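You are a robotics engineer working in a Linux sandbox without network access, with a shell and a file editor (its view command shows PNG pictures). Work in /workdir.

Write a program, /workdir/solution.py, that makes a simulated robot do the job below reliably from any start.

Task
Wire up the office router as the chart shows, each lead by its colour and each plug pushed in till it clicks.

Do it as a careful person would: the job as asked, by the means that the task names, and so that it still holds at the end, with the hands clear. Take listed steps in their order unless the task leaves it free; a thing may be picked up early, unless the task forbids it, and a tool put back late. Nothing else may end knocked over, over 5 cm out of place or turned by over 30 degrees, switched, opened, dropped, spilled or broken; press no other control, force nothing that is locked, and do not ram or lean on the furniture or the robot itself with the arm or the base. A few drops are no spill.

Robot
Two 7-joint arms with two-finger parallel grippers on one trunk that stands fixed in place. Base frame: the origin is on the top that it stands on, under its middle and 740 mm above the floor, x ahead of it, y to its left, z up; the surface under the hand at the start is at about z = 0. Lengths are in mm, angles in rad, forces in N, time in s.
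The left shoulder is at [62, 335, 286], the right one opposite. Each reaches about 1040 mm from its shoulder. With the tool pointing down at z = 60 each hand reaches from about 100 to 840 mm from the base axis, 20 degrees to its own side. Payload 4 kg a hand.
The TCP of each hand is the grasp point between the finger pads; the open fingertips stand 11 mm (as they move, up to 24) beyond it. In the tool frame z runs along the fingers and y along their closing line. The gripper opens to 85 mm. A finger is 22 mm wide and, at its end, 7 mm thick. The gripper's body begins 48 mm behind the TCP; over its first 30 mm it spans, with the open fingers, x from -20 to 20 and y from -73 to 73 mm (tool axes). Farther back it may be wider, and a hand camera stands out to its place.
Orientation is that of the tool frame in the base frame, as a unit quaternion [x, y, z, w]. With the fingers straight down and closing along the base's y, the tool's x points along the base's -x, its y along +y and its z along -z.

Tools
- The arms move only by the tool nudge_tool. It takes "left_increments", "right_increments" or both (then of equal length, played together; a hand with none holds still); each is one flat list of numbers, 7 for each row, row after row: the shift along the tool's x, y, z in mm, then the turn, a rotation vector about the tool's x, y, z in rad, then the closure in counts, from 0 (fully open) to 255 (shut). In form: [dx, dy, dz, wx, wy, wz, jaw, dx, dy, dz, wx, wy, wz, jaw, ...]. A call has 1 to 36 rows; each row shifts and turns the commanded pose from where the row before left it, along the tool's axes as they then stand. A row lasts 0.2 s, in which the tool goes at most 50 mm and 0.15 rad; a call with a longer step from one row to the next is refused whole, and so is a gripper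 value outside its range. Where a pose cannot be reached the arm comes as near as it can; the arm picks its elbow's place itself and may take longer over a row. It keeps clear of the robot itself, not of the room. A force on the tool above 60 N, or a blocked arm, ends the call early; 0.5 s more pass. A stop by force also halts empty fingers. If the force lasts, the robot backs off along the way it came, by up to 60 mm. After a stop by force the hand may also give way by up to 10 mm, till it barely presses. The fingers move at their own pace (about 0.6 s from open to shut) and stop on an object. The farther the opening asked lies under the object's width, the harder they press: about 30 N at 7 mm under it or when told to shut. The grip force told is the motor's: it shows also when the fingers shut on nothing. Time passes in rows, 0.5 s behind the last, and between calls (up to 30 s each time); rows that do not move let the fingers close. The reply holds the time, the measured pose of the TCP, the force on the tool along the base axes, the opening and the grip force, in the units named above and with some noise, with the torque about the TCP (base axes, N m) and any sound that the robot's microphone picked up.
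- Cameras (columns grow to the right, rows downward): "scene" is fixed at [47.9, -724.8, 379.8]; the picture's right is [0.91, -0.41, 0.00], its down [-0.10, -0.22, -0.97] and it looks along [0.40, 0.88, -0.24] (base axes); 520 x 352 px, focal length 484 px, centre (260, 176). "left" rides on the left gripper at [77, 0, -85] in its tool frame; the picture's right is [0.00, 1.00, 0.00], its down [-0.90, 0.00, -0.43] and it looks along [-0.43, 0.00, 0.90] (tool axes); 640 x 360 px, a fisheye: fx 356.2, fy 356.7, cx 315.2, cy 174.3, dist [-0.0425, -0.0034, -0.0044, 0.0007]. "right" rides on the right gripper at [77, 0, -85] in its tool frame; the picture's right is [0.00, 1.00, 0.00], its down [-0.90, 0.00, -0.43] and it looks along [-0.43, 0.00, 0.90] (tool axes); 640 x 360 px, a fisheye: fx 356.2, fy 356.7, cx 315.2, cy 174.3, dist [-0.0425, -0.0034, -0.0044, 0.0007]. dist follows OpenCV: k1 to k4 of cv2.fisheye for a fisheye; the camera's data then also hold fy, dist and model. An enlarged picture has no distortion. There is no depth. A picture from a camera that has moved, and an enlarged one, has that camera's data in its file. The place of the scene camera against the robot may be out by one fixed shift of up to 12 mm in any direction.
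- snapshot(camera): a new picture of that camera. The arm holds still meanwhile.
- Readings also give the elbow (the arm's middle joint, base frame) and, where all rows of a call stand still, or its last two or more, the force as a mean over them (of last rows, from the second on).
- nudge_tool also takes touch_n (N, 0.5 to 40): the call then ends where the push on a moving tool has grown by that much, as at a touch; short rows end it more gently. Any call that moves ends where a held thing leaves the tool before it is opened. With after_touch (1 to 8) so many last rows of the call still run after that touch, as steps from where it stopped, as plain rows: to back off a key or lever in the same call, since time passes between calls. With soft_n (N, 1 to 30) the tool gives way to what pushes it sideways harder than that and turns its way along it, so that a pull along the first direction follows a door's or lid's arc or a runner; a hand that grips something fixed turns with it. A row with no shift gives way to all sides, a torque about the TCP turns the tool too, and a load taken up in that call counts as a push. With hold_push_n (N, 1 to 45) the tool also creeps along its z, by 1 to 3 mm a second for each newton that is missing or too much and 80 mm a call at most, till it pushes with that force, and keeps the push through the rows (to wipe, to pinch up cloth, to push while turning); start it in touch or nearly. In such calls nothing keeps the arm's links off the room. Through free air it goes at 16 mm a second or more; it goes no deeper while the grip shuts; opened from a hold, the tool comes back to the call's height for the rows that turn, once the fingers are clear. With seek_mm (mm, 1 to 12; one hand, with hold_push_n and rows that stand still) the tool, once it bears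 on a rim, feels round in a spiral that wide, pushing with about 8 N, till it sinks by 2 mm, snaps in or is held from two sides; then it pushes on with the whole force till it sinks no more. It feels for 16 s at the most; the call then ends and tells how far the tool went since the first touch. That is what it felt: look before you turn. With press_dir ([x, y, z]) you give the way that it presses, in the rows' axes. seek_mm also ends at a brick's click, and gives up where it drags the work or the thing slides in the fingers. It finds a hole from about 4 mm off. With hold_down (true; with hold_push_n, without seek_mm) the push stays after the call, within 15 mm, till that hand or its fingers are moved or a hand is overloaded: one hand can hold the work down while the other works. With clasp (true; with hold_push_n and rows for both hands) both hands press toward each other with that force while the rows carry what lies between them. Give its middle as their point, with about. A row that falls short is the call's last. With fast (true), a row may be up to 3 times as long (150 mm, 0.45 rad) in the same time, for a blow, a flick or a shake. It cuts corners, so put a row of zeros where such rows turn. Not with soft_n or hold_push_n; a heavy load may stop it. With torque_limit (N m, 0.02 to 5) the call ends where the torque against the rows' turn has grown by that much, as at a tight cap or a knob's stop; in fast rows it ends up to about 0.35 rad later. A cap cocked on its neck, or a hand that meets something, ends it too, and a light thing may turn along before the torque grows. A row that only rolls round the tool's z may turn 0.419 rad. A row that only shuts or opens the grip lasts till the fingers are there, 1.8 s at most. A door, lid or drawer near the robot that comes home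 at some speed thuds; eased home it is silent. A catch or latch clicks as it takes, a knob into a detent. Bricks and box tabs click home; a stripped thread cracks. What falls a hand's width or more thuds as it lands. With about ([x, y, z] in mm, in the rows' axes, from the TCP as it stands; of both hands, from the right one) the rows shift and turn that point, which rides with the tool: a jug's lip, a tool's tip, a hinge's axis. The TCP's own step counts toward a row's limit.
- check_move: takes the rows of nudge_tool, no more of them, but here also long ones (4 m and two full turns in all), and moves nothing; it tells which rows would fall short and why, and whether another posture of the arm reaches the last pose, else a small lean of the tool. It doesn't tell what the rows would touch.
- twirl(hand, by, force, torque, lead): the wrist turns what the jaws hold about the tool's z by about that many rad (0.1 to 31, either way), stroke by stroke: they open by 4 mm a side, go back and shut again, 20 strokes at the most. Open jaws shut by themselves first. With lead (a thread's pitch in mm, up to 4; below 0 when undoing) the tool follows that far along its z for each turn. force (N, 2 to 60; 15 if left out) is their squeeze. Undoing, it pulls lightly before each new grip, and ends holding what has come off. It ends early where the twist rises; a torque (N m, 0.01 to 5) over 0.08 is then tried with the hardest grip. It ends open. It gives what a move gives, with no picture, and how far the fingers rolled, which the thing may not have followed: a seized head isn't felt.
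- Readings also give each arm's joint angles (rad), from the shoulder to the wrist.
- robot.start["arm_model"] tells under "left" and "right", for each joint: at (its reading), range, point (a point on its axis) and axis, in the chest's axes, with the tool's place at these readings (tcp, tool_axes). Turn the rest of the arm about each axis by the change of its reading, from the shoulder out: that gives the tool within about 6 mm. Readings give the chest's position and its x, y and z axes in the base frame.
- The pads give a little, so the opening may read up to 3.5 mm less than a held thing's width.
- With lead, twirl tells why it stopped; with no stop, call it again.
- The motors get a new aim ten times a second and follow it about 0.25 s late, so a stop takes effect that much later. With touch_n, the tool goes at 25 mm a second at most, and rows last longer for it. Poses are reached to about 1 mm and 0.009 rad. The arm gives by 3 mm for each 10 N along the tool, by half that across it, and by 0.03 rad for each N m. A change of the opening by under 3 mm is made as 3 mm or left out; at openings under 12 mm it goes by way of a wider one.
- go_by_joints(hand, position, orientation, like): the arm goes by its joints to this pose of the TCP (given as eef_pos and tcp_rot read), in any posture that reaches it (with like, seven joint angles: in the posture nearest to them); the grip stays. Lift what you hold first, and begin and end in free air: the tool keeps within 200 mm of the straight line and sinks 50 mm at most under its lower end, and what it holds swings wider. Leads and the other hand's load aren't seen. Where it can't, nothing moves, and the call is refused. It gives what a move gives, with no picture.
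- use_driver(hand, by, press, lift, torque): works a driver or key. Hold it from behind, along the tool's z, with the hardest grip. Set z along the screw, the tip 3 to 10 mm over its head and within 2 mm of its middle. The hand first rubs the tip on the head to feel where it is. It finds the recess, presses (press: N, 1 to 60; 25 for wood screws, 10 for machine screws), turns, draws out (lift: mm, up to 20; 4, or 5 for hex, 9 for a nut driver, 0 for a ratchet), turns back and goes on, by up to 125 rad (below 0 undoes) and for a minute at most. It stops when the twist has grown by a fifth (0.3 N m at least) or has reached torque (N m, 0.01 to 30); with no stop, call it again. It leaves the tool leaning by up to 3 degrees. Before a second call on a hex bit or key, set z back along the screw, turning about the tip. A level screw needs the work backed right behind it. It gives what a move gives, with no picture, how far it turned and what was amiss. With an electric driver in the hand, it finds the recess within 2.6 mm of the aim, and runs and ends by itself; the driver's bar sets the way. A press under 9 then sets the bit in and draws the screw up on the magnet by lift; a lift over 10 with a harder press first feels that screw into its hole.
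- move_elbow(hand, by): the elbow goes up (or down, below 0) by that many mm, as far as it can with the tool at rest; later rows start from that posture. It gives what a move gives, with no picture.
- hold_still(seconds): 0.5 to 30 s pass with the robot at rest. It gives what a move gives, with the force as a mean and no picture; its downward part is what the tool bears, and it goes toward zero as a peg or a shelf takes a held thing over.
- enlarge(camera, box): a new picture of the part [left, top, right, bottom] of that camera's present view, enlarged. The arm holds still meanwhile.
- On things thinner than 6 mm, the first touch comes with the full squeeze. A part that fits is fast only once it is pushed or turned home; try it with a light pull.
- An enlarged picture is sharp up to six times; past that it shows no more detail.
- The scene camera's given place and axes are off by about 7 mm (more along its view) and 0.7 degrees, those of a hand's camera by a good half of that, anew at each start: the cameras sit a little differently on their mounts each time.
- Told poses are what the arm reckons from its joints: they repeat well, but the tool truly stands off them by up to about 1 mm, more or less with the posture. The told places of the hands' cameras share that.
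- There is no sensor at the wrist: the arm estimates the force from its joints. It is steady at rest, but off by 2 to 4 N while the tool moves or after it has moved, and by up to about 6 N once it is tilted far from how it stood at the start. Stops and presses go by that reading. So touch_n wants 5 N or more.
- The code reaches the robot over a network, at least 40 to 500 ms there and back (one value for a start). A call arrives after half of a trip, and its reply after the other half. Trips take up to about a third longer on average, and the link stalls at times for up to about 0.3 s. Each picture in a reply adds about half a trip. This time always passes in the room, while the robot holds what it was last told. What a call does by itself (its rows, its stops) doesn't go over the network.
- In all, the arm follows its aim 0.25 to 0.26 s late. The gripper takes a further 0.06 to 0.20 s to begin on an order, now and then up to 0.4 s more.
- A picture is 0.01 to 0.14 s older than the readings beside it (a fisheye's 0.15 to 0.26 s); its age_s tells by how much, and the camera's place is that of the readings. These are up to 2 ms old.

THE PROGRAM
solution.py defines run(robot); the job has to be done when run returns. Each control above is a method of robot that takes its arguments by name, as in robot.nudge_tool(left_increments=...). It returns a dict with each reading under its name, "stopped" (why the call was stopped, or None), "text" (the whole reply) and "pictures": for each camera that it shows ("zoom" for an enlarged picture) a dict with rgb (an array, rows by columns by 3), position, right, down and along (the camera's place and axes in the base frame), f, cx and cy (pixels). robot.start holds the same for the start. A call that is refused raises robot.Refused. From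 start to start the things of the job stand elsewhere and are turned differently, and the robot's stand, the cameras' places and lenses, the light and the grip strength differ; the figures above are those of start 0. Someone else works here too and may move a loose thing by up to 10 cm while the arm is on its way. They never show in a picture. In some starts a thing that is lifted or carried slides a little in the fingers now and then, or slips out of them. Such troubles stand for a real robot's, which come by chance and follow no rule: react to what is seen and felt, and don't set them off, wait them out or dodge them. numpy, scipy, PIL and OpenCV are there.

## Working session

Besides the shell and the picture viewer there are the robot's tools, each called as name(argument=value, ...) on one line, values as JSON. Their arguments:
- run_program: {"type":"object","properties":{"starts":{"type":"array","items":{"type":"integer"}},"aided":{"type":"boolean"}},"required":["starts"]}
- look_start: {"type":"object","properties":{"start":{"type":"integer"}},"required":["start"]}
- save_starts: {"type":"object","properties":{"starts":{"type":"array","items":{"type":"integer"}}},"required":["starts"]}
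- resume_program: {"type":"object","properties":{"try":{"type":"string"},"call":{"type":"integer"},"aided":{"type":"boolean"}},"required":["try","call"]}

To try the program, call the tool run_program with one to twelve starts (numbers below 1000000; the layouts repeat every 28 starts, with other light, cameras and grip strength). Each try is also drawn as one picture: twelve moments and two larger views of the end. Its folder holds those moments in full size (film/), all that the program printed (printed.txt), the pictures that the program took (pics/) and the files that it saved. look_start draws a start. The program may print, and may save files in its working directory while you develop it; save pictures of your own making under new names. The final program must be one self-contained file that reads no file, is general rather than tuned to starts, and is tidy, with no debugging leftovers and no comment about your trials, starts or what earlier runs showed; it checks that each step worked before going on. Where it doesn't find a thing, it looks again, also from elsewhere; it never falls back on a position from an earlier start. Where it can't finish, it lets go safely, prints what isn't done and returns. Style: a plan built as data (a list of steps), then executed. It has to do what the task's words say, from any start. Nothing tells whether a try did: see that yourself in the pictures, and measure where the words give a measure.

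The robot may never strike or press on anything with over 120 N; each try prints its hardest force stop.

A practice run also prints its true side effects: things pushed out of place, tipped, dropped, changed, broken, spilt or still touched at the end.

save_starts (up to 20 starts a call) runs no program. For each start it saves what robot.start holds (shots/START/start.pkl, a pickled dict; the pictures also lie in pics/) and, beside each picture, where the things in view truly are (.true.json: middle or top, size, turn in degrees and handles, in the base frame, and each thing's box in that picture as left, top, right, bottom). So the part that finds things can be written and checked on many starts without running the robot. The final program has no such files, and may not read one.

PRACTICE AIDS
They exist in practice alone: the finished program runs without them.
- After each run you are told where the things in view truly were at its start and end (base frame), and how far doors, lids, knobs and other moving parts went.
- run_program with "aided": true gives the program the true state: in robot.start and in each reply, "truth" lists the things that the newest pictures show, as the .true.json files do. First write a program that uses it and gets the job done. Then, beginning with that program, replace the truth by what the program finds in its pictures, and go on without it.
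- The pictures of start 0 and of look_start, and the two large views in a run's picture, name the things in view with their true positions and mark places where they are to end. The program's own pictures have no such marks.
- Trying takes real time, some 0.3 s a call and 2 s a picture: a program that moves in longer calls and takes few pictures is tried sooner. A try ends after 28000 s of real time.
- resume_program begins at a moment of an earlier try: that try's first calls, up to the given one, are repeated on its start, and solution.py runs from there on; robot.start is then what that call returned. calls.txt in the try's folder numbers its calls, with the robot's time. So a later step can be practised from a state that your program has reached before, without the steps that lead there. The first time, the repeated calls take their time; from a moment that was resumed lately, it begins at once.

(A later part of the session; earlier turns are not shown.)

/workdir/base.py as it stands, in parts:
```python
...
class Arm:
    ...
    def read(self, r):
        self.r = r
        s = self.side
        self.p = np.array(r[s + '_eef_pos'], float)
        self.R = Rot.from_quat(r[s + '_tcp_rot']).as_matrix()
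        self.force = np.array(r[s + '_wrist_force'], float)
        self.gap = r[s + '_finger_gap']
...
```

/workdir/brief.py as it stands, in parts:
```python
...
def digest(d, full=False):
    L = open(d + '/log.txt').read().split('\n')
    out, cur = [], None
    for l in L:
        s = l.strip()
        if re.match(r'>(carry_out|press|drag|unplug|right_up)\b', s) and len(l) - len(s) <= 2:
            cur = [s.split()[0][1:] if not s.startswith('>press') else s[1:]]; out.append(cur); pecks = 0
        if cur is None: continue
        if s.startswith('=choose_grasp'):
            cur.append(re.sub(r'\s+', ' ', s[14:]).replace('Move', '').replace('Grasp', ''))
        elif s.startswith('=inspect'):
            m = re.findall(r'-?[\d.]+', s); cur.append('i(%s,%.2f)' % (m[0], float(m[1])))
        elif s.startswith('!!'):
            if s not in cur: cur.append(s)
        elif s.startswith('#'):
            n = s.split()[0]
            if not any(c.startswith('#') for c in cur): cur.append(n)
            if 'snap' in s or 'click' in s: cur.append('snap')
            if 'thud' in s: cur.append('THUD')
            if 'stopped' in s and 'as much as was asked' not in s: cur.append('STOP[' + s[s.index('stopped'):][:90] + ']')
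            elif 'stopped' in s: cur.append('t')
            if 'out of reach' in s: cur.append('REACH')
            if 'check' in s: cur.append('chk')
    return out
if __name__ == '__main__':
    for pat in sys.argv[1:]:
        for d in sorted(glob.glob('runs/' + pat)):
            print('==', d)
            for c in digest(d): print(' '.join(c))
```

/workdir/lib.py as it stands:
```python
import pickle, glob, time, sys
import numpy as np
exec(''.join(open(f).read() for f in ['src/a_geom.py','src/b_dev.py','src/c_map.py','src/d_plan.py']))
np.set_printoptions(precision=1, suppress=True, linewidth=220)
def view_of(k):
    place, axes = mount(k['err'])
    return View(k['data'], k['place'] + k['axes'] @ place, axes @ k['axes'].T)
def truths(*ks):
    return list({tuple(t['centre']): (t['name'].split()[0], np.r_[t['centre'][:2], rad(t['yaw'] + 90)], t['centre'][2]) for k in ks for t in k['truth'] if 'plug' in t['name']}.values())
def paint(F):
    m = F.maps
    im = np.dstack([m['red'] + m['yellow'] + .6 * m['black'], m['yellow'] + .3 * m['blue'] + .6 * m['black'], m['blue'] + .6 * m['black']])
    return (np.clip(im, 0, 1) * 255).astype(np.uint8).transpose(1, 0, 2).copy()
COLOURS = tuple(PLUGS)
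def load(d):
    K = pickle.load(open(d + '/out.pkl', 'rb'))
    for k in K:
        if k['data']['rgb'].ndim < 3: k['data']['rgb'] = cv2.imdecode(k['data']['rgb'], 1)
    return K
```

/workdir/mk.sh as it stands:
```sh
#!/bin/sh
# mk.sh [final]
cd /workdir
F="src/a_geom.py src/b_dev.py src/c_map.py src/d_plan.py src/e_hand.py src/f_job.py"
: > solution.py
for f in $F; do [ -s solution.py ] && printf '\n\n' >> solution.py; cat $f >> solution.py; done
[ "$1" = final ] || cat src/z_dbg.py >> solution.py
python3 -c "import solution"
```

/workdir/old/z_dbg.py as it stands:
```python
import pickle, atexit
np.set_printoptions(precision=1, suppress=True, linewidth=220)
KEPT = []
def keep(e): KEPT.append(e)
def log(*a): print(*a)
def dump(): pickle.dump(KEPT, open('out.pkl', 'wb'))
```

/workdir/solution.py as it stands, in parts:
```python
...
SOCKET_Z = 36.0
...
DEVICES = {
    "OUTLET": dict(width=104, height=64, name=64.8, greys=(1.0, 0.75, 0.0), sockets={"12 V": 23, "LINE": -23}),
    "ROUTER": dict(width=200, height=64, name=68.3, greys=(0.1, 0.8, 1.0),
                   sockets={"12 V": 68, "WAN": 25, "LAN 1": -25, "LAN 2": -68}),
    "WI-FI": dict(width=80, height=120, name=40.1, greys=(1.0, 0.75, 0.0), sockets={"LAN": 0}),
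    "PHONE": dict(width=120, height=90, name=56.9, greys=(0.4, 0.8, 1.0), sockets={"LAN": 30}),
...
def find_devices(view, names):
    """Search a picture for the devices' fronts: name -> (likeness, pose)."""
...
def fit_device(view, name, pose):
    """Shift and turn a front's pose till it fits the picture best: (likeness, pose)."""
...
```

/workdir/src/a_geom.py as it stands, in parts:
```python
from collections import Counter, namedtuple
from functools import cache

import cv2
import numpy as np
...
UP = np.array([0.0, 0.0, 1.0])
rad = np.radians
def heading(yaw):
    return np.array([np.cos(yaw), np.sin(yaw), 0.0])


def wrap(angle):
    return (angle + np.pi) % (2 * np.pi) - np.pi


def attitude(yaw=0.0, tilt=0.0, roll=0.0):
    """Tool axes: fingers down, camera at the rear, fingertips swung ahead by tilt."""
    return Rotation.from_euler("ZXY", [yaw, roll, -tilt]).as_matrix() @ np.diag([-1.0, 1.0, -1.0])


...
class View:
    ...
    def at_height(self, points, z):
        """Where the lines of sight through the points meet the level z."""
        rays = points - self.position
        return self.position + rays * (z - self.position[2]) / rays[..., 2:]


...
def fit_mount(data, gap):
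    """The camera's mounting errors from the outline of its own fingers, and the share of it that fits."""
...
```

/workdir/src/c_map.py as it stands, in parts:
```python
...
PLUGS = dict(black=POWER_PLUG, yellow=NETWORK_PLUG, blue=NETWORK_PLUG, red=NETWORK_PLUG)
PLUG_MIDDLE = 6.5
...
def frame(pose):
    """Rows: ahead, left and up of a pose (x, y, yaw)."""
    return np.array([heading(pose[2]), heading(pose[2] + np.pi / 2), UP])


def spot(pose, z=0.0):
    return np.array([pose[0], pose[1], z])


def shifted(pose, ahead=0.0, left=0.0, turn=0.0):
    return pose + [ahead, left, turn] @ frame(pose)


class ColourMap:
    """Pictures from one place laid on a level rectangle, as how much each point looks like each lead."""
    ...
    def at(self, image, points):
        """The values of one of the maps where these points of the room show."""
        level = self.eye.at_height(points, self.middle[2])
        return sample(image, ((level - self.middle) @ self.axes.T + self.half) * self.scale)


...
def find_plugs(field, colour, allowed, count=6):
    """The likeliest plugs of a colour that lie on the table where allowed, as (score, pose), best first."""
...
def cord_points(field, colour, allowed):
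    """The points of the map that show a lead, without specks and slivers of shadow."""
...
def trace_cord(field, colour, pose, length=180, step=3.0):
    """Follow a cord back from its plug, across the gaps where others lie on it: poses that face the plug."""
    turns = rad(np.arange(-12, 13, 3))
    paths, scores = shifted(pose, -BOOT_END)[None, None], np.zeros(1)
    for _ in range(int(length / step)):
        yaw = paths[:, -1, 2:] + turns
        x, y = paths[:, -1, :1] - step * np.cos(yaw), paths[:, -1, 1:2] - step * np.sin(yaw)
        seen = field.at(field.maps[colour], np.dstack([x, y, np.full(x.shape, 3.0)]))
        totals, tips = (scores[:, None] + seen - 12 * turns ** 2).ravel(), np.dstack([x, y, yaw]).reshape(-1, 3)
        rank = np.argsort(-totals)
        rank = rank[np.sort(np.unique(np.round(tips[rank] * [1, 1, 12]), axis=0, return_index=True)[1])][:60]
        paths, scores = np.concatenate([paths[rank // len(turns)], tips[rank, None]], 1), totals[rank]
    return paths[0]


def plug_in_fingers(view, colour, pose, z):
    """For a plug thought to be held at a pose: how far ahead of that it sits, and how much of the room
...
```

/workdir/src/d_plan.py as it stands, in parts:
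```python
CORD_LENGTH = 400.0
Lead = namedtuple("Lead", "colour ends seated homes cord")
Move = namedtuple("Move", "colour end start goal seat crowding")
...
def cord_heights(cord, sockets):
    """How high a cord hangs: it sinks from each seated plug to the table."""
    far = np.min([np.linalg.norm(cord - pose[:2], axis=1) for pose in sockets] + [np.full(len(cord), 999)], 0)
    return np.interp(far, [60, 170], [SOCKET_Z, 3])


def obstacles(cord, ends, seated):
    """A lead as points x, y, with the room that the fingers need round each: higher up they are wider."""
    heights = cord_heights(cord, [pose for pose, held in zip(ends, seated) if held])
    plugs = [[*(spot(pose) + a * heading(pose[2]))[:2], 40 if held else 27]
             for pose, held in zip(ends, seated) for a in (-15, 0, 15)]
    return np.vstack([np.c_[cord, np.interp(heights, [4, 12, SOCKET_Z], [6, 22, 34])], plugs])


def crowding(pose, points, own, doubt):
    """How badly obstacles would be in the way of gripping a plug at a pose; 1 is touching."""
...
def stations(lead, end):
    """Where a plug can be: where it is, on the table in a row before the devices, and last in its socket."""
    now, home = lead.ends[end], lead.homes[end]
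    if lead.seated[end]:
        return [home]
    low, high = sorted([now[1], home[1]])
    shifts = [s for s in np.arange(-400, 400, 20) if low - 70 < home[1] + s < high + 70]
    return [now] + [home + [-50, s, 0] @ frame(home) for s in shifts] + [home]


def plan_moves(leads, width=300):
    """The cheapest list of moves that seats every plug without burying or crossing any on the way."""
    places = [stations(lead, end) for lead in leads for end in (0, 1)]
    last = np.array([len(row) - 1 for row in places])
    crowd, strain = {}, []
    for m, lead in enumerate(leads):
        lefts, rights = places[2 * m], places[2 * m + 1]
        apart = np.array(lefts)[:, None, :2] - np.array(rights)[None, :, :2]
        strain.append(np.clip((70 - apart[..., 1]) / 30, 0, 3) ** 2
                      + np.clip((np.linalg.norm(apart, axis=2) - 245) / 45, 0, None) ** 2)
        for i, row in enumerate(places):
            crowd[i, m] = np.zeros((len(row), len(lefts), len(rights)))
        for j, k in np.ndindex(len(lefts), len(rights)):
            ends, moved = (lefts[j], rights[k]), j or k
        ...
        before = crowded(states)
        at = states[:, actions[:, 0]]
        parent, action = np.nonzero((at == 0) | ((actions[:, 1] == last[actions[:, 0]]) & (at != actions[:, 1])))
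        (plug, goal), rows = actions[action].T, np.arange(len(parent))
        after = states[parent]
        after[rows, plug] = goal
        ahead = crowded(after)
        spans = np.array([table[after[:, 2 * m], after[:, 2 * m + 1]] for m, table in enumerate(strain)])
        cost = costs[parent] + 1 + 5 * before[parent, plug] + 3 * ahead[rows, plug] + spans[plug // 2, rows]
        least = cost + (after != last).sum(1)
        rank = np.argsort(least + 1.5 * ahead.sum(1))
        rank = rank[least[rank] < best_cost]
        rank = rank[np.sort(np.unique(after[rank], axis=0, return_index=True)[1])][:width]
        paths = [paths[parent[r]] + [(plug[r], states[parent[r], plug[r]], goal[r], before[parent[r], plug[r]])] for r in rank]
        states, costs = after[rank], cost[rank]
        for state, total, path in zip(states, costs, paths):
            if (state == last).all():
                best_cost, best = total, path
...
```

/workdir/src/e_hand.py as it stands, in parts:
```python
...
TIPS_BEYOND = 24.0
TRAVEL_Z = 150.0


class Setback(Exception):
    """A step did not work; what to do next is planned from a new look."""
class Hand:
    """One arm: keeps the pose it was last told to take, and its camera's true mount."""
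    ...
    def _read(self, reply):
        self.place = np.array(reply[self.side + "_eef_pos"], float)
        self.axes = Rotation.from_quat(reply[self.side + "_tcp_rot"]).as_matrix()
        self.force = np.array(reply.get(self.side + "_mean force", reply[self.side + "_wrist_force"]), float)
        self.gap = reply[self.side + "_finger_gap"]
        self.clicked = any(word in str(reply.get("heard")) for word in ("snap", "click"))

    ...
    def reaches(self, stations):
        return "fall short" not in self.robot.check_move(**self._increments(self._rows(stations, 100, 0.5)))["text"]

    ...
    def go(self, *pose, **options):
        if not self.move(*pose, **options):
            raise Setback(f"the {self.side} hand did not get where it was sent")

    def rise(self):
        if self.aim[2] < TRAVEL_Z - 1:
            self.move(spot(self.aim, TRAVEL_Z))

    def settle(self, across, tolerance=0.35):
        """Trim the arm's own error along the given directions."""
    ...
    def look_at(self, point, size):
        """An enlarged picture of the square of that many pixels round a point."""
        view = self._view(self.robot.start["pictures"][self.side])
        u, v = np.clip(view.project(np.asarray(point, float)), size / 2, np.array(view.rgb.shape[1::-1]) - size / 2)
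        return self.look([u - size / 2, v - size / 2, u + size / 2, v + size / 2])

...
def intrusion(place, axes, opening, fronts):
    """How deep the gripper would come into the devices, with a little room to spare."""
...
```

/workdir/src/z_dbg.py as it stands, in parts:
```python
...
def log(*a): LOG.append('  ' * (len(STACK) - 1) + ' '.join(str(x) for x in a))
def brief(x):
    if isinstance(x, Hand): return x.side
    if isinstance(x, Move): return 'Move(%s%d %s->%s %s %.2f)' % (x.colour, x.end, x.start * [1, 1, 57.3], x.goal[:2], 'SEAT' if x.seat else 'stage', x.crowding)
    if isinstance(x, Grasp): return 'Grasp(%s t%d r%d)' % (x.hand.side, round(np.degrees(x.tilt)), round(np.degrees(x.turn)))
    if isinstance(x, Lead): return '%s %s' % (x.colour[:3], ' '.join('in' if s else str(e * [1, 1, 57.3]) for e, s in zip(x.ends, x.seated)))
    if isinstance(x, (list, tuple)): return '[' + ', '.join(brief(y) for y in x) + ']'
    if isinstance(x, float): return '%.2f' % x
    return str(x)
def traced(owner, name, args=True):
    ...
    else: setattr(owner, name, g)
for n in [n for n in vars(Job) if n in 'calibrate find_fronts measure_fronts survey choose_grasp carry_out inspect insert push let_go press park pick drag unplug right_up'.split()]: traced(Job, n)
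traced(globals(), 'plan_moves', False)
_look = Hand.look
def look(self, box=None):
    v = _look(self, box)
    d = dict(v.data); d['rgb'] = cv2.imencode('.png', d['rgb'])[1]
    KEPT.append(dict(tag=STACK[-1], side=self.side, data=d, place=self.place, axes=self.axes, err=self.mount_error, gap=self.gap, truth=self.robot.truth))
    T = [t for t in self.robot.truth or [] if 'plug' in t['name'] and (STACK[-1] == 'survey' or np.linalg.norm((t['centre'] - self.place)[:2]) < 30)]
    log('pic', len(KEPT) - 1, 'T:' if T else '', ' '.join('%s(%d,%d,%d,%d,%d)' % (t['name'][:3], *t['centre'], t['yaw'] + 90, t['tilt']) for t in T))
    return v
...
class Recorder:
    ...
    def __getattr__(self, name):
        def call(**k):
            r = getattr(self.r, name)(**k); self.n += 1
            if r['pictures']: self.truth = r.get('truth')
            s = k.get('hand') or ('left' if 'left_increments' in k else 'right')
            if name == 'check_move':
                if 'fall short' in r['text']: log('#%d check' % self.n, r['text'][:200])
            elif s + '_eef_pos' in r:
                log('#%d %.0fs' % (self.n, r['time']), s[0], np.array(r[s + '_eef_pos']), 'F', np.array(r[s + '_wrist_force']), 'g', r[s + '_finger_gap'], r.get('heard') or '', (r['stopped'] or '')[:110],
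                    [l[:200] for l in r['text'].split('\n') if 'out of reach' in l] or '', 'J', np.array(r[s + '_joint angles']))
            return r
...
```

```bash
cd /workdir && python3 - <<'EOF'
s = open('src/c_map.py').read()
s = s.replace('''poses that face the plug."""''', '''poses that face the plug,
    where the cord shows."""''')
s = s.replace('''    return paths[0]
''', '''    shows = field.at(field.maps[colour], np.c_[paths[0, :, :2], np.full(len(paths[0]), 3.0)]) > 0.5
    shows[0] = True
    return paths[0, shows]
''')
open('src/c_map.py', 'w').write(s)

s = open('src/d_plan.py').read()
s = s.replace('Lead = namedtuple("Lead", "colour ends seated homes cord")', 'STAGING_ROW = 50.0\nLead = namedtuple("Lead", "colour ends seated homes cord tails")')
s = s.replace('''    return [now] + [home + [-50, s, 0] @ frame(home) for s in shifts] + [home]
''', '''    row = [shifted(home, -STAGING_ROW, s) for s in shifts]
    return [now] + [pose for pose in row if np.linalg.norm((pose - now) * [1, 1, 50]) > 30] + [home]
''')
s = s.replace('''def plan_moves(leads, width=300):
    """The cheapest list of moves that seats every plug without burying or crossing any on the way."""''',
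'''def plan_moves(leads, handled, width=300):
    """The cheapest list of moves that seats every plug without burying or crossing any on the way.
    The more often a plug has been handled, the more it costs to set it down again."""''')
s = s.replace('''    crowd, strain = {}, []
''', '''    tolls = np.array([1.5 * handled[lead.colour, end] for lead in leads for end in (0, 1)])
    crowd, strain = {}, []
''')
s = s.replace('''        cost = costs[parent] + 1 + 5 * before[parent, plug] + 3 * ahead[rows, plug] + spans[plug // 2, rows]
''', '''        cost = (costs[parent] + 1 + 5 * before[parent, plug] + 3 * ahead[rows, plug] + spans[plug // 2, rows]
                + tolls[plug] * (goal != last[plug]))
''')
s += '''

def plan_tugs(leads, move, face, tried):
    """Ways to draw a plug into the open by its cord, as (cost, grip pose, end pose), cheapest first."""
    own = next(lead for lead in leads if lead.colour == move.colour)
    mine = obstacles(own.cord, own.ends, own.seated)
    others = np.vstack([obstacles(lead.cord, lead.ends, lead.seated) for lead in leads if lead is not own])
    high = others[others[:, 2] > 15]
    ways = []
    for hold in own.tails[move.end][3::3]:
        plug = frame(hold) @ (move.start - hold)
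        fresh = sum(np.exp(-np.hypot(*(hold - old)[:2]) / 20) for old in tried)
        grip = crowding(hold, others, False, 4.0) + crowding(hold, mine, True, 4.0) + fresh
        for turn, length in product(rad([0, 30, -30, 60, -60]), (45, 75, 110)):
            end = shifted(shifted(hold, turn=turn), -length)
            lies = shifted(end, *plug)
            swept = max(crowding(pose, high, False, 6.0) for pose in np.linspace(hold, end, 5))
            astray = max(lies[0] - face + 60, face - 260 - end[0], 0) / 30
            cost = (4 * grip + 3 * crowding(lies, others, False, 10.0) + 2 * swept + astray
                    + plug[0] / 150 + length / 200 + 0.4 * abs(turn) + 0.5 * abs(wrap(lies[2])))
            ways.append((cost, hold, end))
    return sorted(ways, key=lambda way: way[0])
'''
open('src/d_plan.py', 'w').write(s)

s = open('src/a_geom.py').read()
s = s.replace('from functools import cache\n', 'from functools import cache\nfrom itertools import product\n')
open('src/a_geom.py', 'w').write(s)

s = open('src/e_hand.py').read()
s = s.replace('TRAVEL_Z = 150.0\n', 'TRAVEL_Z, SWING_Z = 150.0, 280.0\nPOSTURE = [0.2, 0.6, -0.6, 1.0, 0.1, 1.9, 2.2]\n')
s = s.replace('''    def rise(self):
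        if self.aim[2] < TRAVEL_Z - 1:
            self.move(spot(self.aim, TRAVEL_Z))
''', '''    def rise(self, z=TRAVEL_Z, **options):
        self.move(spot(self.aim, max(z, self.aim[2])), **options)

    def swing(self, place, axes):
        """Go high over the desk by the joints, with open fingers; this restores the arm's usual posture."""
        if self.jaw or self.aim[2] < SWING_Z:
            self.rise(SWING_Z, opening=85)
        try:
            reply = self.robot.go_by_joints(hand=self.side, position=[float(value) for value in place], like=POSTURE,
                                            orientation=Rotation.from_matrix(axes).as_quat().tolist())
        except self.robot.Refused:
            return self.go(place, axes, rest=2)
        self._read(reply)
        self.aim, self.aim_axes = (self.place, self.axes) if reply["stopped"] else (np.array(place, float), axes)
''')
open('src/e_hand.py', 'w').write(s)
EOF
cat > src/f_job.py <<'EOF'
CHART = {
    "black": (("OUTLET", "12 V"), ("ROUTER", "12 V")),
    "yellow": (("OUTLET", "LINE"), ("ROUTER", "WAN")),
    "blue": (("ROUTER", "LAN 1"), ("WI-FI", "LAN")),
    "red": (("ROUTER", "LAN 2"), ("PHONE", "LAN")),
}
GRIP_BEHIND = 3.5
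OPENING = 22.0
CARRY_Z = 60.0
STANDOFF = 45.0
LOOKOUTS = [(357, 0, 410), (340, 170, 330), (340, -170, 330), (290, 0, 430)]
LOOKING_DOWN = attitude(0, rad(-18))
PECKS = [(0, 0), (0, -1.8), (0, 1.8), (1.8, 0), (-1.8, 0), (0, -3.6), (0, 3.6), (0, 0)]
Grasp = namedtuple("Grasp", "hand tilt turn opening")
Seat = namedtuple("Seat", "grasp place axes too_high")


def holding(pose, z, tilt):
    """The pose of the TCP that holds a plug whose middle is at a pose and height."""
    axes = attitude(pose[2], tilt)
    tips = spot(pose, z - 4.2 + 9 * abs(np.sin(tilt))) - GRIP_BEHIND * heading(pose[2])
    return tips - TIPS_BEYOND * axes[:, 2], axes


class Job:
    """What is known of the desk, and the steps that change it."""

    def __init__(self, robot):
        self.robot, self.hands = robot, [Hand(robot, "left"), Hand(robot, "right")]
        self.active, self.parked = None, set()
        self.fronts, self.seated, self.firm = {}, {}, set()
        self.handled, self.failed_at, self.tugged_at = Counter(), {}, []

    @property
    def face(self):
        """How far ahead the nearest device begins."""
        return min(front[0] for front in self.fronts.values())

    def park(self, hand):
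        if hand not in self.parked:
            hand.swing([400, hand.sign * 520, 440], attitude(hand.sign * rad(50)))
            self.parked.add(hand)

    def use(self, hand):
        """Bring a hand over the desk, with the other one out of its way."""
        if hand is not self.active:
            self.park(self.hands[hand is self.hands[0]])
            self.parked.discard(hand)
            self.active = hand
            hand.swing(LOOKOUTS[0], LOOKING_DOWN)

    def calibrate(self, hand):
        """Find how the hand's camera sits on its mount, with the open fingers before the bare table."""
        self.use(hand)
        fits = []
        for x, y in (270, 80), (290, 180), (250, -20):
            hand.move([x, hand.sign * y, 200], attitude(0, rad(-25)), opening=85, rest=1)
            fits.append(fit_mount(hand.look([140, 0, 500, 360]).data, hand.gap))
            if fits[-1][1] > 0.72:
                break
        hand.mount_error = max(fits, key=lambda fit: fit[1])[0]

    def find_fronts(self, hand):
        """Go along the row of devices till each has been recognised by its print."""
        self.use(hand)
        found = {}
        for x, y in (380, 180), (380, -150), (380, 20), (330, 100), (330, -100), (420, 240), (420, -240):
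            hand.move([x, hand.sign * y, TRAVEL_Z], attitude(0, rad(15)), rest=2)
            for name, (score, pose) in find_devices(hand.look(), DEVICES).items():
                if score > found.get(name, (0.62,))[0]:
                    found[name] = score, pose
            if len(found) == len(DEVICES):
                self.fronts = {name: pose for name, (_, pose) in found.items()}
                return
        raise Setback("not found: " + ", ".join(name for name in DEVICES if name not in found))

    def measure_fronts(self, hand):
        """Each hand measures the fronts for itself, from straight ahead, so that its own errors cancel."""
        self.use(hand)
        for name, front in sorted(self.fronts.items(), key=lambda item: hand.sign * item[1][1]):
            poses = [(spot(shifted(front, -60, left), 120), attitude(front[2], rad(13))) for left in range(-100, 101, 25)]
            place, axes = min(poses, key=lambda pose: hand.strain(*pose) + abs(pose[0][1] - front[1]) / 100)
            hand.move(place, axes, rest=2)
            view = hand.look_at(spot(front, SOCKET_Z), min(360, 140 + 1.1 * DEVICES[name]["width"]))
            score, pose = fit_device(view, name, front)
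            hand.fronts[name] = pose if score > 0.62 else front

    def home(self, colour, end, hand=None):
        """The pose of a plug that sits in its socket; a lead's end 0 takes the socket on the left."""
        fronts = hand.fronts if hand else self.fronts
        sockets = sorted(CHART[colour], key=lambda socket: -self.fronts[socket[0]][1])
        name, label = sockets[end]
        return shifted(fronts[name], -PLUGS[colour].front, DEVICES[name]["sockets"][label])

    def loose(self, colour):
        return [end for end in (0, 1) if (colour, end) not in self.seated]

    def survey(self):
        """The leads as they lie. While a plug is missing, look again from elsewhere."""
        hand = self.active
        sides = [front[1] for front in self.fronts.values()]
        middle, width = (min(sides) + max(sides)) / 2, int(np.ptp(sides)) + 340
        plugs, cords = {colour: [] for colour in CHART}, {}
        for n, place in enumerate(LOOKOUTS):
            hand.swing(place, LOOKING_DOWN)
            views = [hand.look(box) for box in ([40, 0, 340, 300], [300, 0, 600, 300])]
            field = ColourMap(views, (self.face - 150, middle, 0), 10, (330, width), 1)
            table = field.points[..., 0] < self.face - 6
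            for colour, known in plugs.items():
                for score, pose in find_plugs(field, colour, table):
                    new = all(np.hypot(*(pose - old)[:2]) > 15 for old, _ in known)
                    if new and score > (0.55 if n < 2 else 0.46) and shifted(pose, 14)[0] < self.face - 2:
                        known.append((pose, trace_cord(field, colour, pose)))
                cords.setdefault(colour, self.cord(field, colour, table))
            if all(len(known) >= len(self.loose(colour)) for colour, known in plugs.items()):
                break
        return [self.lead(colour, known[:2], cords[colour]) for colour, known in plugs.items()]

    def cord(self, field, colour, table):
        """A lead's points on the table's plan; where it hangs from a socket, the picture shows it displaced."""
        points = cord_points(field, colour, table)
        sockets = [self.home(colour, end) for end in (0, 1) if (colour, end) in self.seated]
        return field.eye.at_height(points, cord_heights(points[:, :2], sockets)[:, None])[:, :2]

    def lead(self, colour, plugs, cord):
        """Give each plug on the table its socket. More of them than expected means that one may be out."""
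        for end in (0, 1):
            if len(plugs) > len(self.loose(colour)) and (colour, end) in self.seated.keys() - self.firm:
                self.attempt(self.press, colour, end)
        homes = [self.home(colour, end) for end in (0, 1)]
        ends, tails, loose = list(homes), [None, None], self.loose(colour)
        plugs = sorted(plugs[:len(loose)], key=lambda plug: -plug[0][1])
        if len(plugs) < len(loose):
            loose = [min(loose, key=lambda end: abs(homes[end][1] - pose[1])) for pose, _ in plugs]
        for end, plug in zip(loose, plugs):
            ends[end], tails[end] = plug
        return Lead(colour, ends, [end not in loose for end in (0, 1)], homes, cord, tails)

    def path(self, move, grasp):
        """The hand's poses: over the plug, at it, lifted, before the goal and at the goal."""
        start = shifted(move.start, turn=grasp.turn)
        drawn_back = np.r_[min(start[0], self.face - 55), start[1:]]
        before = shifted(move.goal, -STANDOFF) if move.seat else move.goal
        stations = [(start, 130), (start, PLUG_MIDDLE), (drawn_back, CARRY_Z), (before, CARRY_Z),
                    (move.goal, SOCKET_Z if move.seat else PLUG_MIDDLE)]
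        return [holding(pose, z, grasp.tilt) for pose, z in stations]

    def awkwardness(self, move, grasp):
        path = self.path(move, grasp)
        return (max(grasp.hand.strain(*pose) for pose in path)
                + sum(intrusion(*path[i], grasp.opening, self.fronts) for i in (1, 4))
                + abs(grasp.tilt - 0.05) + 3 * abs(grasp.turn) + 0.1 * (grasp.hand is not self.active))

    def choose_grasp(self, ways, turns=(0,)):
        """Of some ways (cost, move), the easiest that a hand can go, and how it grips."""
        ranked = []
        for (cost, move), hand, tilt, turn in product(ways, self.hands, (0, 13, 24, -12), turns):
            grasp = Grasp(hand, rad(tilt), -np.sign(move.start[2]) * rad(turn), OPENING + 0.45 * turn)
            ranked.append((cost + self.awkwardness(move, grasp), move, grasp))
        for _, move, grasp in sorted(ranked, key=lambda item: item[0])[:10]:
            self.use(grasp.hand)
            if grasp.hand.reaches(self.path(move, grasp)):
                return move, grasp
        raise Setback(f"the {ways[0][1].colour} lead is out of reach")

    def reach_down(self, hand, place, axes, allowance):
        """Lower the open fingers, feeling for anything in their way; how far they stay above the place."""
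        hand.go(place + 45 * UP, axes)
        hand.move(place, step=5, touch_n=8)
        if hand.place[2] - place[2] > allowance:
            raise Setback("the fingers met something on their way down")
        return hand.place[2] - place[2]

    def carry(self, move):
        """Take a plug from the table to its socket or, as planned or for want of reach, to a place on the way."""
        row = shifted(move.goal, -STAGING_ROW) if move.seat else move.goal
        halts = [(3, move._replace(goal=np.array([row[0], y, row[2]]), seat=False))
                 for y in (row[1], (row[1] + move.start[1]) / 2)]
        move, grasp = self.choose_grasp([(0, move)] + halts, turns=(0, 20, 35))
        hand = grasp.hand
        hand.go(*self.path(move, grasp)[0], opening=grasp.opening, rest=2)
        field = ColourMap([hand.look_at(spot(move.start, PLUG_MIDDLE), 170)], move.start, 10, (90, 90), 3)
        found = find_plugs(field, move.colour, np.linalg.norm(field.points - field.middle, axis=2) < 15, 2)
        if not found or found[0][0] < 0.45 or np.abs((found[0][1] - move.start) / [8, 8, 0.3]).max() > 1:
            raise Setback(f"the {move.colour} plug is not where it was seen")
        move = move._replace(start=found[0][1], goal=self.home(move.colour, move.end, hand) if move.seat else move.goal)
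        _, (place, axes), lifted, before, _ = self.path(move, grasp)
        too_high = self.reach_down(hand, place, axes, 7)
        hand.move(opening=0)
        ahead = self.inspect(grasp, move.colour, too_high)
        hand.go(place + [0.4 * (lifted[0][0] - place[0]), 0, 12], step=10)
        hand.go(lifted[0] + too_high * UP, step=15)
        hand.go(before[0] + too_high * UP, before[1], step=20, turn=0.08, touch_n=15)
        if move.seat:
            self.insert(move, grasp, too_high, ahead)
        else:
            self.let_go(hand)

    def tug(self, move, leads):
        """Draw a plug that the fingers cannot get at into the open by its cord."""
        ways = []
        for cost, hold, end in plan_tugs(leads, move, self.face, self.tugged_at)[:20]:
            flip = -np.pi * np.round((hold[2] + end[2]) / (2 * np.pi))
            ways.append((cost, move._replace(start=shifted(hold, turn=flip), goal=shifted(end, turn=flip), seat=False)))
        if not ways:
            raise Setback(f"the {move.colour} cord does not show")
        move, grasp = self.choose_grasp(ways)
        hand, (over, (place, axes), _, _, (end, end_axes)) = grasp.hand, self.path(move, grasp)
        self.tugged_at.append(move.start)
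        hand.go(*over, opening=16)
        self.reach_down(hand, place - (3 + 9 * abs(np.sin(grasp.tilt))) * UP, axes, 6)
        hand.move(hand.place + 0.3 * UP, opening=0)
        hand.go(place + 8 * UP, step=10)
        hand.move(end + 8 * UP, end_axes, step=10, turn=0.08, touch_n=12)
        self.let_go(hand)

    def inspect(self, grasp, colour, too_high):
        """Check that the fingers hold the plug and nothing else; how far ahead of its intended place it sits."""
        hand = grasp.hand
        if not -2.2 < hand.gap - PLUGS[colour].width < 0.7:
            raise Setback(f"the fingers do not hold the {colour} plug, or not alone")
        yaw = np.arctan2(-hand.aim_axes[0, 1], hand.aim_axes[1, 1])
        middle = hand.place - holding([0, 0, yaw], 0, grasp.tilt)[0] - too_high * UP
        ahead, other = plug_in_fingers(hand.look_at(middle, 180), colour, np.r_[middle[:2], yaw], middle[2])
        if abs(ahead) > 6.5 or other > 0.1:
            raise Setback(f"the fingers hold the {colour} plug askew, or a cord with it")
        return ahead

    def insert(self, move, grasp, too_high, ahead):
        """Feel for the socket with light pecks, then push till the plug clicks."""
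        hand, colour, (forward, left, _) = grasp.hand, move.colour, frame(move.goal)
        place, axes = holding(shifted(move.goal, -ahead), SOCKET_Z + too_high, grasp.tilt)
        nose, shortfalls, pushes = PLUGS[colour].nose, [], 0
        hand.go(place - STANDOFF * forward, axes, step=15, rest=1)
        self.check_grip(grasp, colour, too_high, ahead)
        for aside, above in PECKS:
            home = place + aside * left + above * UP
            hand.go(home - (nose + 2.5) * forward, step=10)
            hand.settle(np.array([left, UP]))
            free = hand.force
            hand.move(home, step=3, touch_n=10)
            shortfalls.append((home - hand.place) @ forward)
            if hand.clicked or shortfalls[-1] < max((nose + 6.4) / 2 * (not pushes), max(shortfalls) - 2.2):
                if self.push(hand, forward, free, home):
                    self.seated[colour, move.end] = Seat(grasp, hand.place + ahead * forward, axes, too_high)
                    return self.release(hand, forward)
                pushes += 1
                hand.move(home - (nose + 6) * forward, step=5)
                self.check_grip(grasp, colour, too_high, ahead)
                if pushes == 2:
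                    break
            else:
                hand.move(hand.place - 4 * forward)
        raise Setback(f"the {colour} plug did not go into its socket")

    def check_grip(self, grasp, colour, too_high, ahead):
        if abs(self.inspect(grasp, colour, too_high) - ahead) > 2.2:
            raise Setback(f"the {colour} plug slid in the fingers")

    def push(self, hand, forward, free, home, most=31):
        """Push on in small steps, giving way sideways, till the click; then take the load off."""
        while not hand.clicked and (free - hand.force) @ forward < most and (hand.aim - home) @ forward < 25:
            aside = hand.force - free - (hand.force - free) @ forward * forward
            if not hand.move(hand.aim + 3.5 * forward + np.clip(aside * [0.25, 0.25, 0.15], -1, 1)):
                break
        clicked = hand.clicked
        hand.move(hand.place)
        return clicked

    def release(self, hand, forward):
        hand.move(opening=OPENING)
        hand.move(hand.aim + 50 * UP - 8 * forward, step=20)

    def let_go(self, hand):
        """Lay whatever the fingers hold on the table, clear of the devices, open them and lift them away."""
        holds = hand.jaw == 255
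        tips = hand.aim + TIPS_BEYOND * hand.aim_axes[:, 2]
        if holds and hand.gap > 1 and tips[2] > 9:
            if tips[0] > self.face - 60:
                hand.move(hand.aim - [tips[0] - self.face + 62, 0, 0], step=8)
            hand.move(hand.aim - (tips[2] - 6) * UP, step=5, touch_n=6)
        if holds:
            hand.move(opening=OPENING + (8 if tips[2] > 20 else 0))
        hand.move(hand.aim + 40 * UP, step=15)
        if holds:
            hand.move(opening=60)

    def press(self, colour, end):
        """Take a seated plug again and press it home; one that is not there counts as loose again."""
        seat = self.seated[colour, end]
        hand = seat.grasp.hand
        forward = heading(self.home(colour, end, hand)[2])
        self.use(hand)
        hand.rise()
        hand.go(spot(seat.place - 2 * forward, TRAVEL_Z), seat.axes, opening=OPENING)
        self.reach_down(hand, seat.place - 2 * forward, seat.axes, 4)
        hand.settle(np.eye(3), 0.6)
        hand.move(opening=0)
        del self.seated[colour, end]
        ahead = self.inspect(seat.grasp, colour, seat.too_high)
        is_out = (seat.place - hand.place) @ forward - ahead > 2.5
        if not self.push(hand, forward, hand.force, seat.place, most=31 if is_out else 18) and is_out:
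            if (seat.place - hand.place) @ forward - self.inspect(seat.grasp, colour, seat.too_high) > 2.5:
                raise Setback(f"a {colour} plug has come out")
        self.seated[colour, end] = seat
        self.firm.add((colour, end))
        self.release(hand, forward)

    def attempt(self, step, *arguments):
        """Run a step; after a setback, leave the hand empty and clear."""
        try:
            step(*arguments)
            return True
        except (Setback, self.robot.Refused) as setback:
            print(f"Setback: {setback}.")
            if self.active:
                self.let_go(self.active)
            return False

    def work_on(self, move, leads):
        """Make a planned move; where it has just failed with the plug lying as it does now, free the plug first."""
        plug = move.colour, move.end
        self.firm.clear()
        self.handled[plug] += 1
        failed_at = self.failed_at.pop(plug, None)
        if failed_at is not None and np.hypot(*(move.start - failed_at)[:2]) < 12:
            self.attempt(self.tug, move, leads)
        elif not self.attempt(self.carry, move):
            self.failed_at[plug] = move.start

    def wire(self):
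        """Plan the moves from a look, make the first and look again. When no plug is left on the table,
        press on every seated one, since a neighbour's cord may have worked it loose."""
        for _ in range(50):
            leads = self.survey()
            moves = plan_moves(leads, self.handled)
            unchecked = self.seated.keys() - self.firm
            if moves:
                self.work_on(moves[0], leads)
            elif not unchecked:
                return
            else:
                for plug in sorted(unchecked, key=lambda plug: (self.seated[plug].grasp.hand is not self.active,
                                                                self.seated[plug].place[1])):
                    self.attempt(self.press, *plug)

    def clear(self):
        for hand in self.hands:
            self.park(hand)


def run(robot):
    job = Job(robot)
    left, right = job.hands
    plan = [
        (job.calibrate, left),
        (job.find_fronts, left),
        (job.measure_fronts, left),
        (job.calibrate, right),
        (job.measure_fronts, right),
        (job.wire,),
    ]
    for step, *arguments in plan:
        if not job.attempt(step, *arguments):
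            break
    job.attempt(job.clear)
    for colour in CHART:
        if job.loose(colour):
            print(f"Not done: {len(job.loose(colour))} of the {colour} lead's plugs.")
EOF
python3 - <<'EOF'
s = open('/workdir/src/z_dbg.py').read()
s = s.replace("'calibrate find_fronts measure_fronts survey choose_grasp carry_out inspect insert push let_go press park pick drag unplug right_up'.split()]: traced(Job, n)",
 "'calibrate find_fronts measure_fronts survey choose_grasp carry inspect insert push let_go press tug right_up'.split()]: traced(Job, n, n not in ('choose_grasp', 'tug'))")
s = s.replace("traced(globals(), 'plan_moves', False)", "traced(globals(), 'plan_moves', False); traced(globals(), 'plug_in_fingers', False)")
s = s.replace("            r = getattr(self.r, name)(**k); self.n += 1\n", "            self.n += 1\n            try: r = getattr(self.r, name)(**k)\n            except self.Refused as e: log('#%d REFUSED' % self.n, name, str(e)[:200]); raise\n")
open('/workdir/src/z_dbg.py', 'w').write(s)
s = open('/workdir/brief.py').read()
s = s.replace("carry_out|press|drag|unplug|right_up", "carry|press|tug|right_up").replace("s.startswith('=inspect')", "s.startswith('=plug_in_fingers')").replace("            if 'check' in s", "            if 'REFUSED' in s: cur.append('REFUSED')\n            if 'check' in s")
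s = s.replace("for c in digest(d): print(' '.join(c))", """D = digest(d)
            print(len([c for c in D if c[0] == 'carry']), 'carries', len([c for c in D if c[0].startswith('press')]), 'presses')
            for c in D:
                t = ' '.join(c)
                odd = re.search(r'!!|THUD|STOP|REACH|REFUSED|chk|^tug|^right|^press.*snap|t t t', t)
                if ALL or odd: print(t[:230])""").replace("    for pat in sys.argv[1:]:", "    ALL = '-a' in sys.argv\n    for pat in sys.argv[1:]:")
open('/workdir/brief.py', 'w').write(s)
EOF
./mk.sh && python3 - <<'EOF'
import os; os.chdir('/workdir')
from solution import *
from lib import load, view_of, truths
import time
K = load('runs/012_start5'); i = 55
views = [view_of(K[i]), view_of(K[i + 1])]
F = ColourMap(views, (294, -10, 0), 10, (330, 880), 1); table = F.points[..., 0] < 438
H = dict(black=(243, 88), yellow=(197, 45), blue=(-5, -170), red=(-48, -290)); leads = []
for c in H:
    homes = [np.array([433., y, 0]) for y in H[c]]; ends = list(homes); seated = [True, c != 'blue']; tails = [None, None]
    if c == 'blue': ends[1] = find_plugs(F, c, table)[0][1]; tails[1] = trace_cord(F, c, ends[1])
    p = cord_points(F, c, table); leads.append(Lead(c, ends, seated, homes, F.eye.at_height(p, cord_heights(p[:, :2], [h for h, s in zip(homes, seated) if s])[:, None])[:, :2], tails))
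m = plan_moves(leads, Counter())[0]; t = time.time()
for w in plan_tugs(leads, m, 444, [])[:5]: print(round(w[0], 2), w[1] * [1, 1, 57], w[2] * [1, 1, 57])
print(time.time() - t)
EOF
```

```text
1.81 [ 318.9 -183.4  -35. ] [ 244.2 -176.7   -5.1]
1.84 [ 311.6 -178.2  -35. ] [ 236.9 -171.5   -5.1]
1.86 [ 326.3 -188.6  -35. ] [ 251.6 -181.9   -5.1]
1.92 [ 326.3 -188.6  -35. ] [ 281.5 -184.6   -5.1]
1.93 [ 333.4 -194.   -37.9] [ 288.9 -187.7   -8.1]
0.09004044532775879
```

```bash
cd /workdir && python3 - <<'EOF'
s = open('src/f_job.py').read()
s = s.replace('''        hand.move(hand.aim + 50 * UP - 8 * forward, step=20)
''', '''        hand.move(spot(hand.aim - 12 * forward, TRAVEL_Z), step=20)
''')
s = s.replace('''        hand.move(hand.aim + 40 * UP, step=15)
        if holds:
            hand.move(opening=60)
''', '''            hand.move(hand.aim + 35 * UP, step=15)
        hand.rise(opening=60 if holds else None, step=20)
''')
s = s.replace('''        hand.rise()
        hand.go(spot(seat.place''', '''        hand.go(spot(seat.place''')
open('src/f_job.py', 'w').write(s)
EOF
./mk.sh && cat >> solution.py <<'EOF'
_w = Job.work_on
def forced(self, move, leads):
    n = sum(self.handled.values())
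    if n in (2, 8): self.failed_at[move.colour, move.end] = move.start
    _w(self, move, leads)
Job.work_on = forced
EOF
```

```text
(no output)
```

run_program(starts=[5,15,21], aided=true)

```text
start 5: the program ran to its end; ended at 2820 s after 2505 calls; force stops 0; side effects: none; picture: runs/013_start5/film.png
truly, at the start (base frame, mm): black lead middle [252.0, 75.0, 4.0]; black plug middle [373.0, 108.0, 7.0], turned -101.0 degrees; black plug middle [359.0, 2.0, 7.0], turned -101.0 degrees; yellow lead middle [285.0, 45.0, 3.0]; yellow plug middle [354.0, 156.0, 7.0], turned -58.0 degrees; yellow plug middle [414.0, 63.0, 7.0], turned -57.0 degrees; blue lead middle [240.0, -153.0, 3.0]; blue plug middle [362.0, -114.0, 7.0], turned -99.0 degrees; blue plug middle [351.0, -224.0, 7.0], turned -97.0 degrees; red lead middle [221.0, -43.0, 5.0]; red plug middle [351.0, -52.0, 7.0], turned -120.0 degrees; red plug middle [296.0, -147.0, 7.0], turned -118.0 degrees; chart middle [662.0, 153.0, 170.0], turned -86.0 degrees
truly, at the end (base frame, mm): black lead middle [319.0, 168.0, 18.0]; black plug middle [431.0, 243.0, 36.0], turned -90.0 degrees; black plug middle [431.0, 88.0, 36.0], turned -90.0 degrees; yellow lead middle [320.0, 123.0, 17.0]; yellow plug middle [433.0, 197.0, 36.0], turned -90.0 degrees; yellow plug middle [433.0, 45.0, 36.0], turned -90.0 degrees; blue lead middle [320.0, -89.0, 17.0]; blue plug middle [433.0, -5.0, 36.0], turned -90.0 degrees; blue plug middle [433.0, -170.0, 36.0], turned -90.0 degrees; red lead middle [330.0, -169.0, 17.0]; red plug middle [433.0, -48.0, 36.0], turned -90.0 degrees; red plug middle [433.0, -290.0, 36.0], turned -90.0 degrees; volume knob middle [395.0, -556.0, 8.0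], turned 0.0 degrees; divide keycap middle [338.0, -556.0, 6.0], turned -81.0 degrees; four keycap middle [416.0, -608.0, 6.0], turned -89.0 degrees; times keycap middle [364.0, -608.0, 6.0], turned -100.0 degrees
Setback: the black plug did not go into its socket.
Setback: the fingers hold the red plug askew, or a cord with it.
Setback: a black plug has come out.
Setback: the fingers hold the red plug askew, or a cord with it.
Setback: a black plug has come out.
Setback: the fingers hold the blue plug askew, or a cord with it.
Setback: the fingers hold the yellow plug askew, or a cord with it.
Setback: a black plug has come out.
Setback: a black plug has come out.
Setback: the fingers hold the red plug askew, or a cord with it.
Setback: a black plug has come out.
Setback: the fingers hold the yellow plug askew, or a cord with it.
Setback: a black plug has come out.
Setback: the fingers hold the yellow plug askew, or a cord with it.
Setback: a black plug has come out.
Setback: the fingers hold the red plug askew, or a cord with it.
Setback: the fingers hold the blue plug askew, or a cord with it.
Setback: a black plug has come out.
Setback: the fingers hold the blue plug askew, or a cord with it.
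Setback: a black plug has come out.
Setback: the fingers hold the red plug askew, or a cord with it.
Setback: the fingers hold the blue plug askew, or a cord with it.
Setback: the fingers hold the blue plug askew, or a cord with it.
Setback: a black plug has come out.
Setback: the fingers hold the blue plug askew, or a cord with it.
Setback: the fingers hold the black plug askew, or a cord with it.

start 15: the program ran to its end; ended at 2146 s after 1757 calls; force stops 0; side effects: none; picture: runs/013_start15/film.png
truly, at the start (base frame, mm): black lead middle [221.0, 13.0, 3.0]; black plug middle [298.0, 103.0, 7.0], turned -78.0 degrees; black plug middle [359.0, 3.0, 7.0], turned -69.0 degrees; yellow lead middle [290.0, 146.0, 3.0]; yellow plug middle [419.0, 159.0, 7.0], turned -109.0 degrees; yellow plug middle [383.0, 55.0, 7.0], turned -109.0 degrees; blue lead middle [226.0, -182.0, 3.0]; blue plug middle [342.0, -125.0, 7.0], turned -89.0 degrees; blue plug middle [344.0, -235.0, 7.0], turned -89.0 degrees; red lead middle [174.0, 0.0, 4.0]; red plug middle [284.0, 65.0, 7.0], turned -88.0 degrees; red plug middle [298.0, -45.0, 7.0], turned -81.0 degrees; chart middle [661.0, 122.0, 170.0], turned -87.0 degrees
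truly, at the end (base frame, mm): black lead middle [319.0, 164.0, 18.0]; black plug middle [431.0, 243.0, 36.0], turned -90.0 degrees; black plug middle [431.0, 88.0, 36.0], turned -90.0 degrees; yellow lead middle [319.0, 123.0, 17.0]; yellow plug middle [433.0, 197.0, 36.0], turned -90.0 degrees; yellow plug middle [433.0, 45.0, 36.0], turned -90.0 degrees; blue lead middle [320.0, -88.0, 17.0]; blue plug middle [433.0, -5.0, 36.0], turned -90.0 degrees; blue plug middle [433.0, -170.0, 36.0], turned -90.0 degrees; red lead middle [330.0, -169.0, 17.0]; red plug middle [433.0, -48.0, 36.0], turned -90.0 degrees; red plug middle [433.0, -290.0, 36.0], turned -90.0 degrees; volume knob middle [395.0, -556.0, 8.0], turned 0.0 degrees; divide keycap middle [338.0, -556.0, 6.0], turned -81.0 degrees; four keycap middle [416.0, -608.0, 6.0], turned -89.0 degrees; times keycap middle [364.0, -608.0, 6.0], turned -100.0 degrees
Setback: the fingers hold the blue plug askew, or a cord with it.
Setback: the fingers hold the yellow plug askew, or a cord with it.
Setback: a black plug has come out.
Setback: the fingers hold the blue plug askew, or a cord with it.
Setback: a black plug has come out.
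Setback: a black plug has come out.
Setback: the fingers hold the blue plug askew, or a cord with it.
Setback: a black plug has come out.
Setback: the fingers hold the blue plug askew, or a cord with it.
Setback: a black plug has come out.
Setback: the fingers hold the blue plug askew, or a cord with it.
Setback: a black plug has come out.
Setback: the fingers hold the blue plug askew, or a cord with it.
Setback: a black plug has come out.
Setback: a black plug has come out.

start 21: the program ran to its end; ended at 981 s after 698 calls; force stops 0; side effects: none; picture: runs/013_start21/film.png
truly, at the start (base frame, mm): black lead middle [263.0, 60.0, 4.0]; black plug middle [377.0, 110.0, 7.0], turned -92.0 degrees; black plug middle [381.0, 1.0, 7.0], turned -93.0 degrees; yellow lead middle [158.0, 32.0, 4.0]; yellow plug middle [247.0, 135.0, 7.0], turned -59.0 degrees; yellow plug middle [284.0, 24.0, 7.0], turned -68.0 degrees; blue lead middle [269.0, -192.0, 3.0]; blue plug middle [369.0, -110.0, 7.0], turned -76.0 degrees; blue plug middle [397.0, -216.0, 7.0], turned -76.0 degrees; red lead middle [256.0, 22.0, 3.0]; red plug middle [386.0, 48.0, 7.0], turned -104.0 degrees; red plug middle [354.0, -58.0, 7.0], turned -100.0 degrees; chart middle [656.0, 113.0, 170.0], turned -90.0 degrees; volume knob middle [395.0, -556.0, 8.0], turned 0.0 degrees
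truly, at the end (base frame, mm): black lead middle [319.0, 162.0, 18.0]; black plug middle [431.0, 243.0, 36.0], turned -90.0 degrees; black plug middle [431.0, 88.0, 35.0], turned -90.0 degrees; yellow lead middle [320.0, 127.0, 17.0]; yellow plug middle [433.0, 197.0, 36.0], turned -90.0 degrees; yellow plug middle [433.0, 45.0, 36.0], turned -90.0 degrees; blue lead middle [321.0, -92.0, 16.0]; blue plug middle [433.0, -5.0, 36.0], turned -90.0 degrees; blue plug middle [433.0, -170.0, 36.0], turned -90.0 degrees; red lead middle [331.0, -166.0, 16.0]; red plug middle [433.0, -48.0, 36.0], turned -90.0 degrees; red plug middle [433.0, -290.0, 36.0], turned -90.0 degrees; volume knob middle [395.0, -556.0, 8.0], turned 0.0 degrees; divide keycap middle [338.0, -556.0, 6.0], turned -81.0 degrees; four keycap middle [416.0, -608.0, 6.0], turned -89.0 degrees; times keycap middle [364.0, -608.0, 6.0], turned -100.0 degrees
Setback: the fingers hold the black plug askew, or a cord with it.
Setback: the fingers hold the red plug askew, or a cord with it.
Setback: the fingers hold the yellow plug askew, or a cord with it.
```

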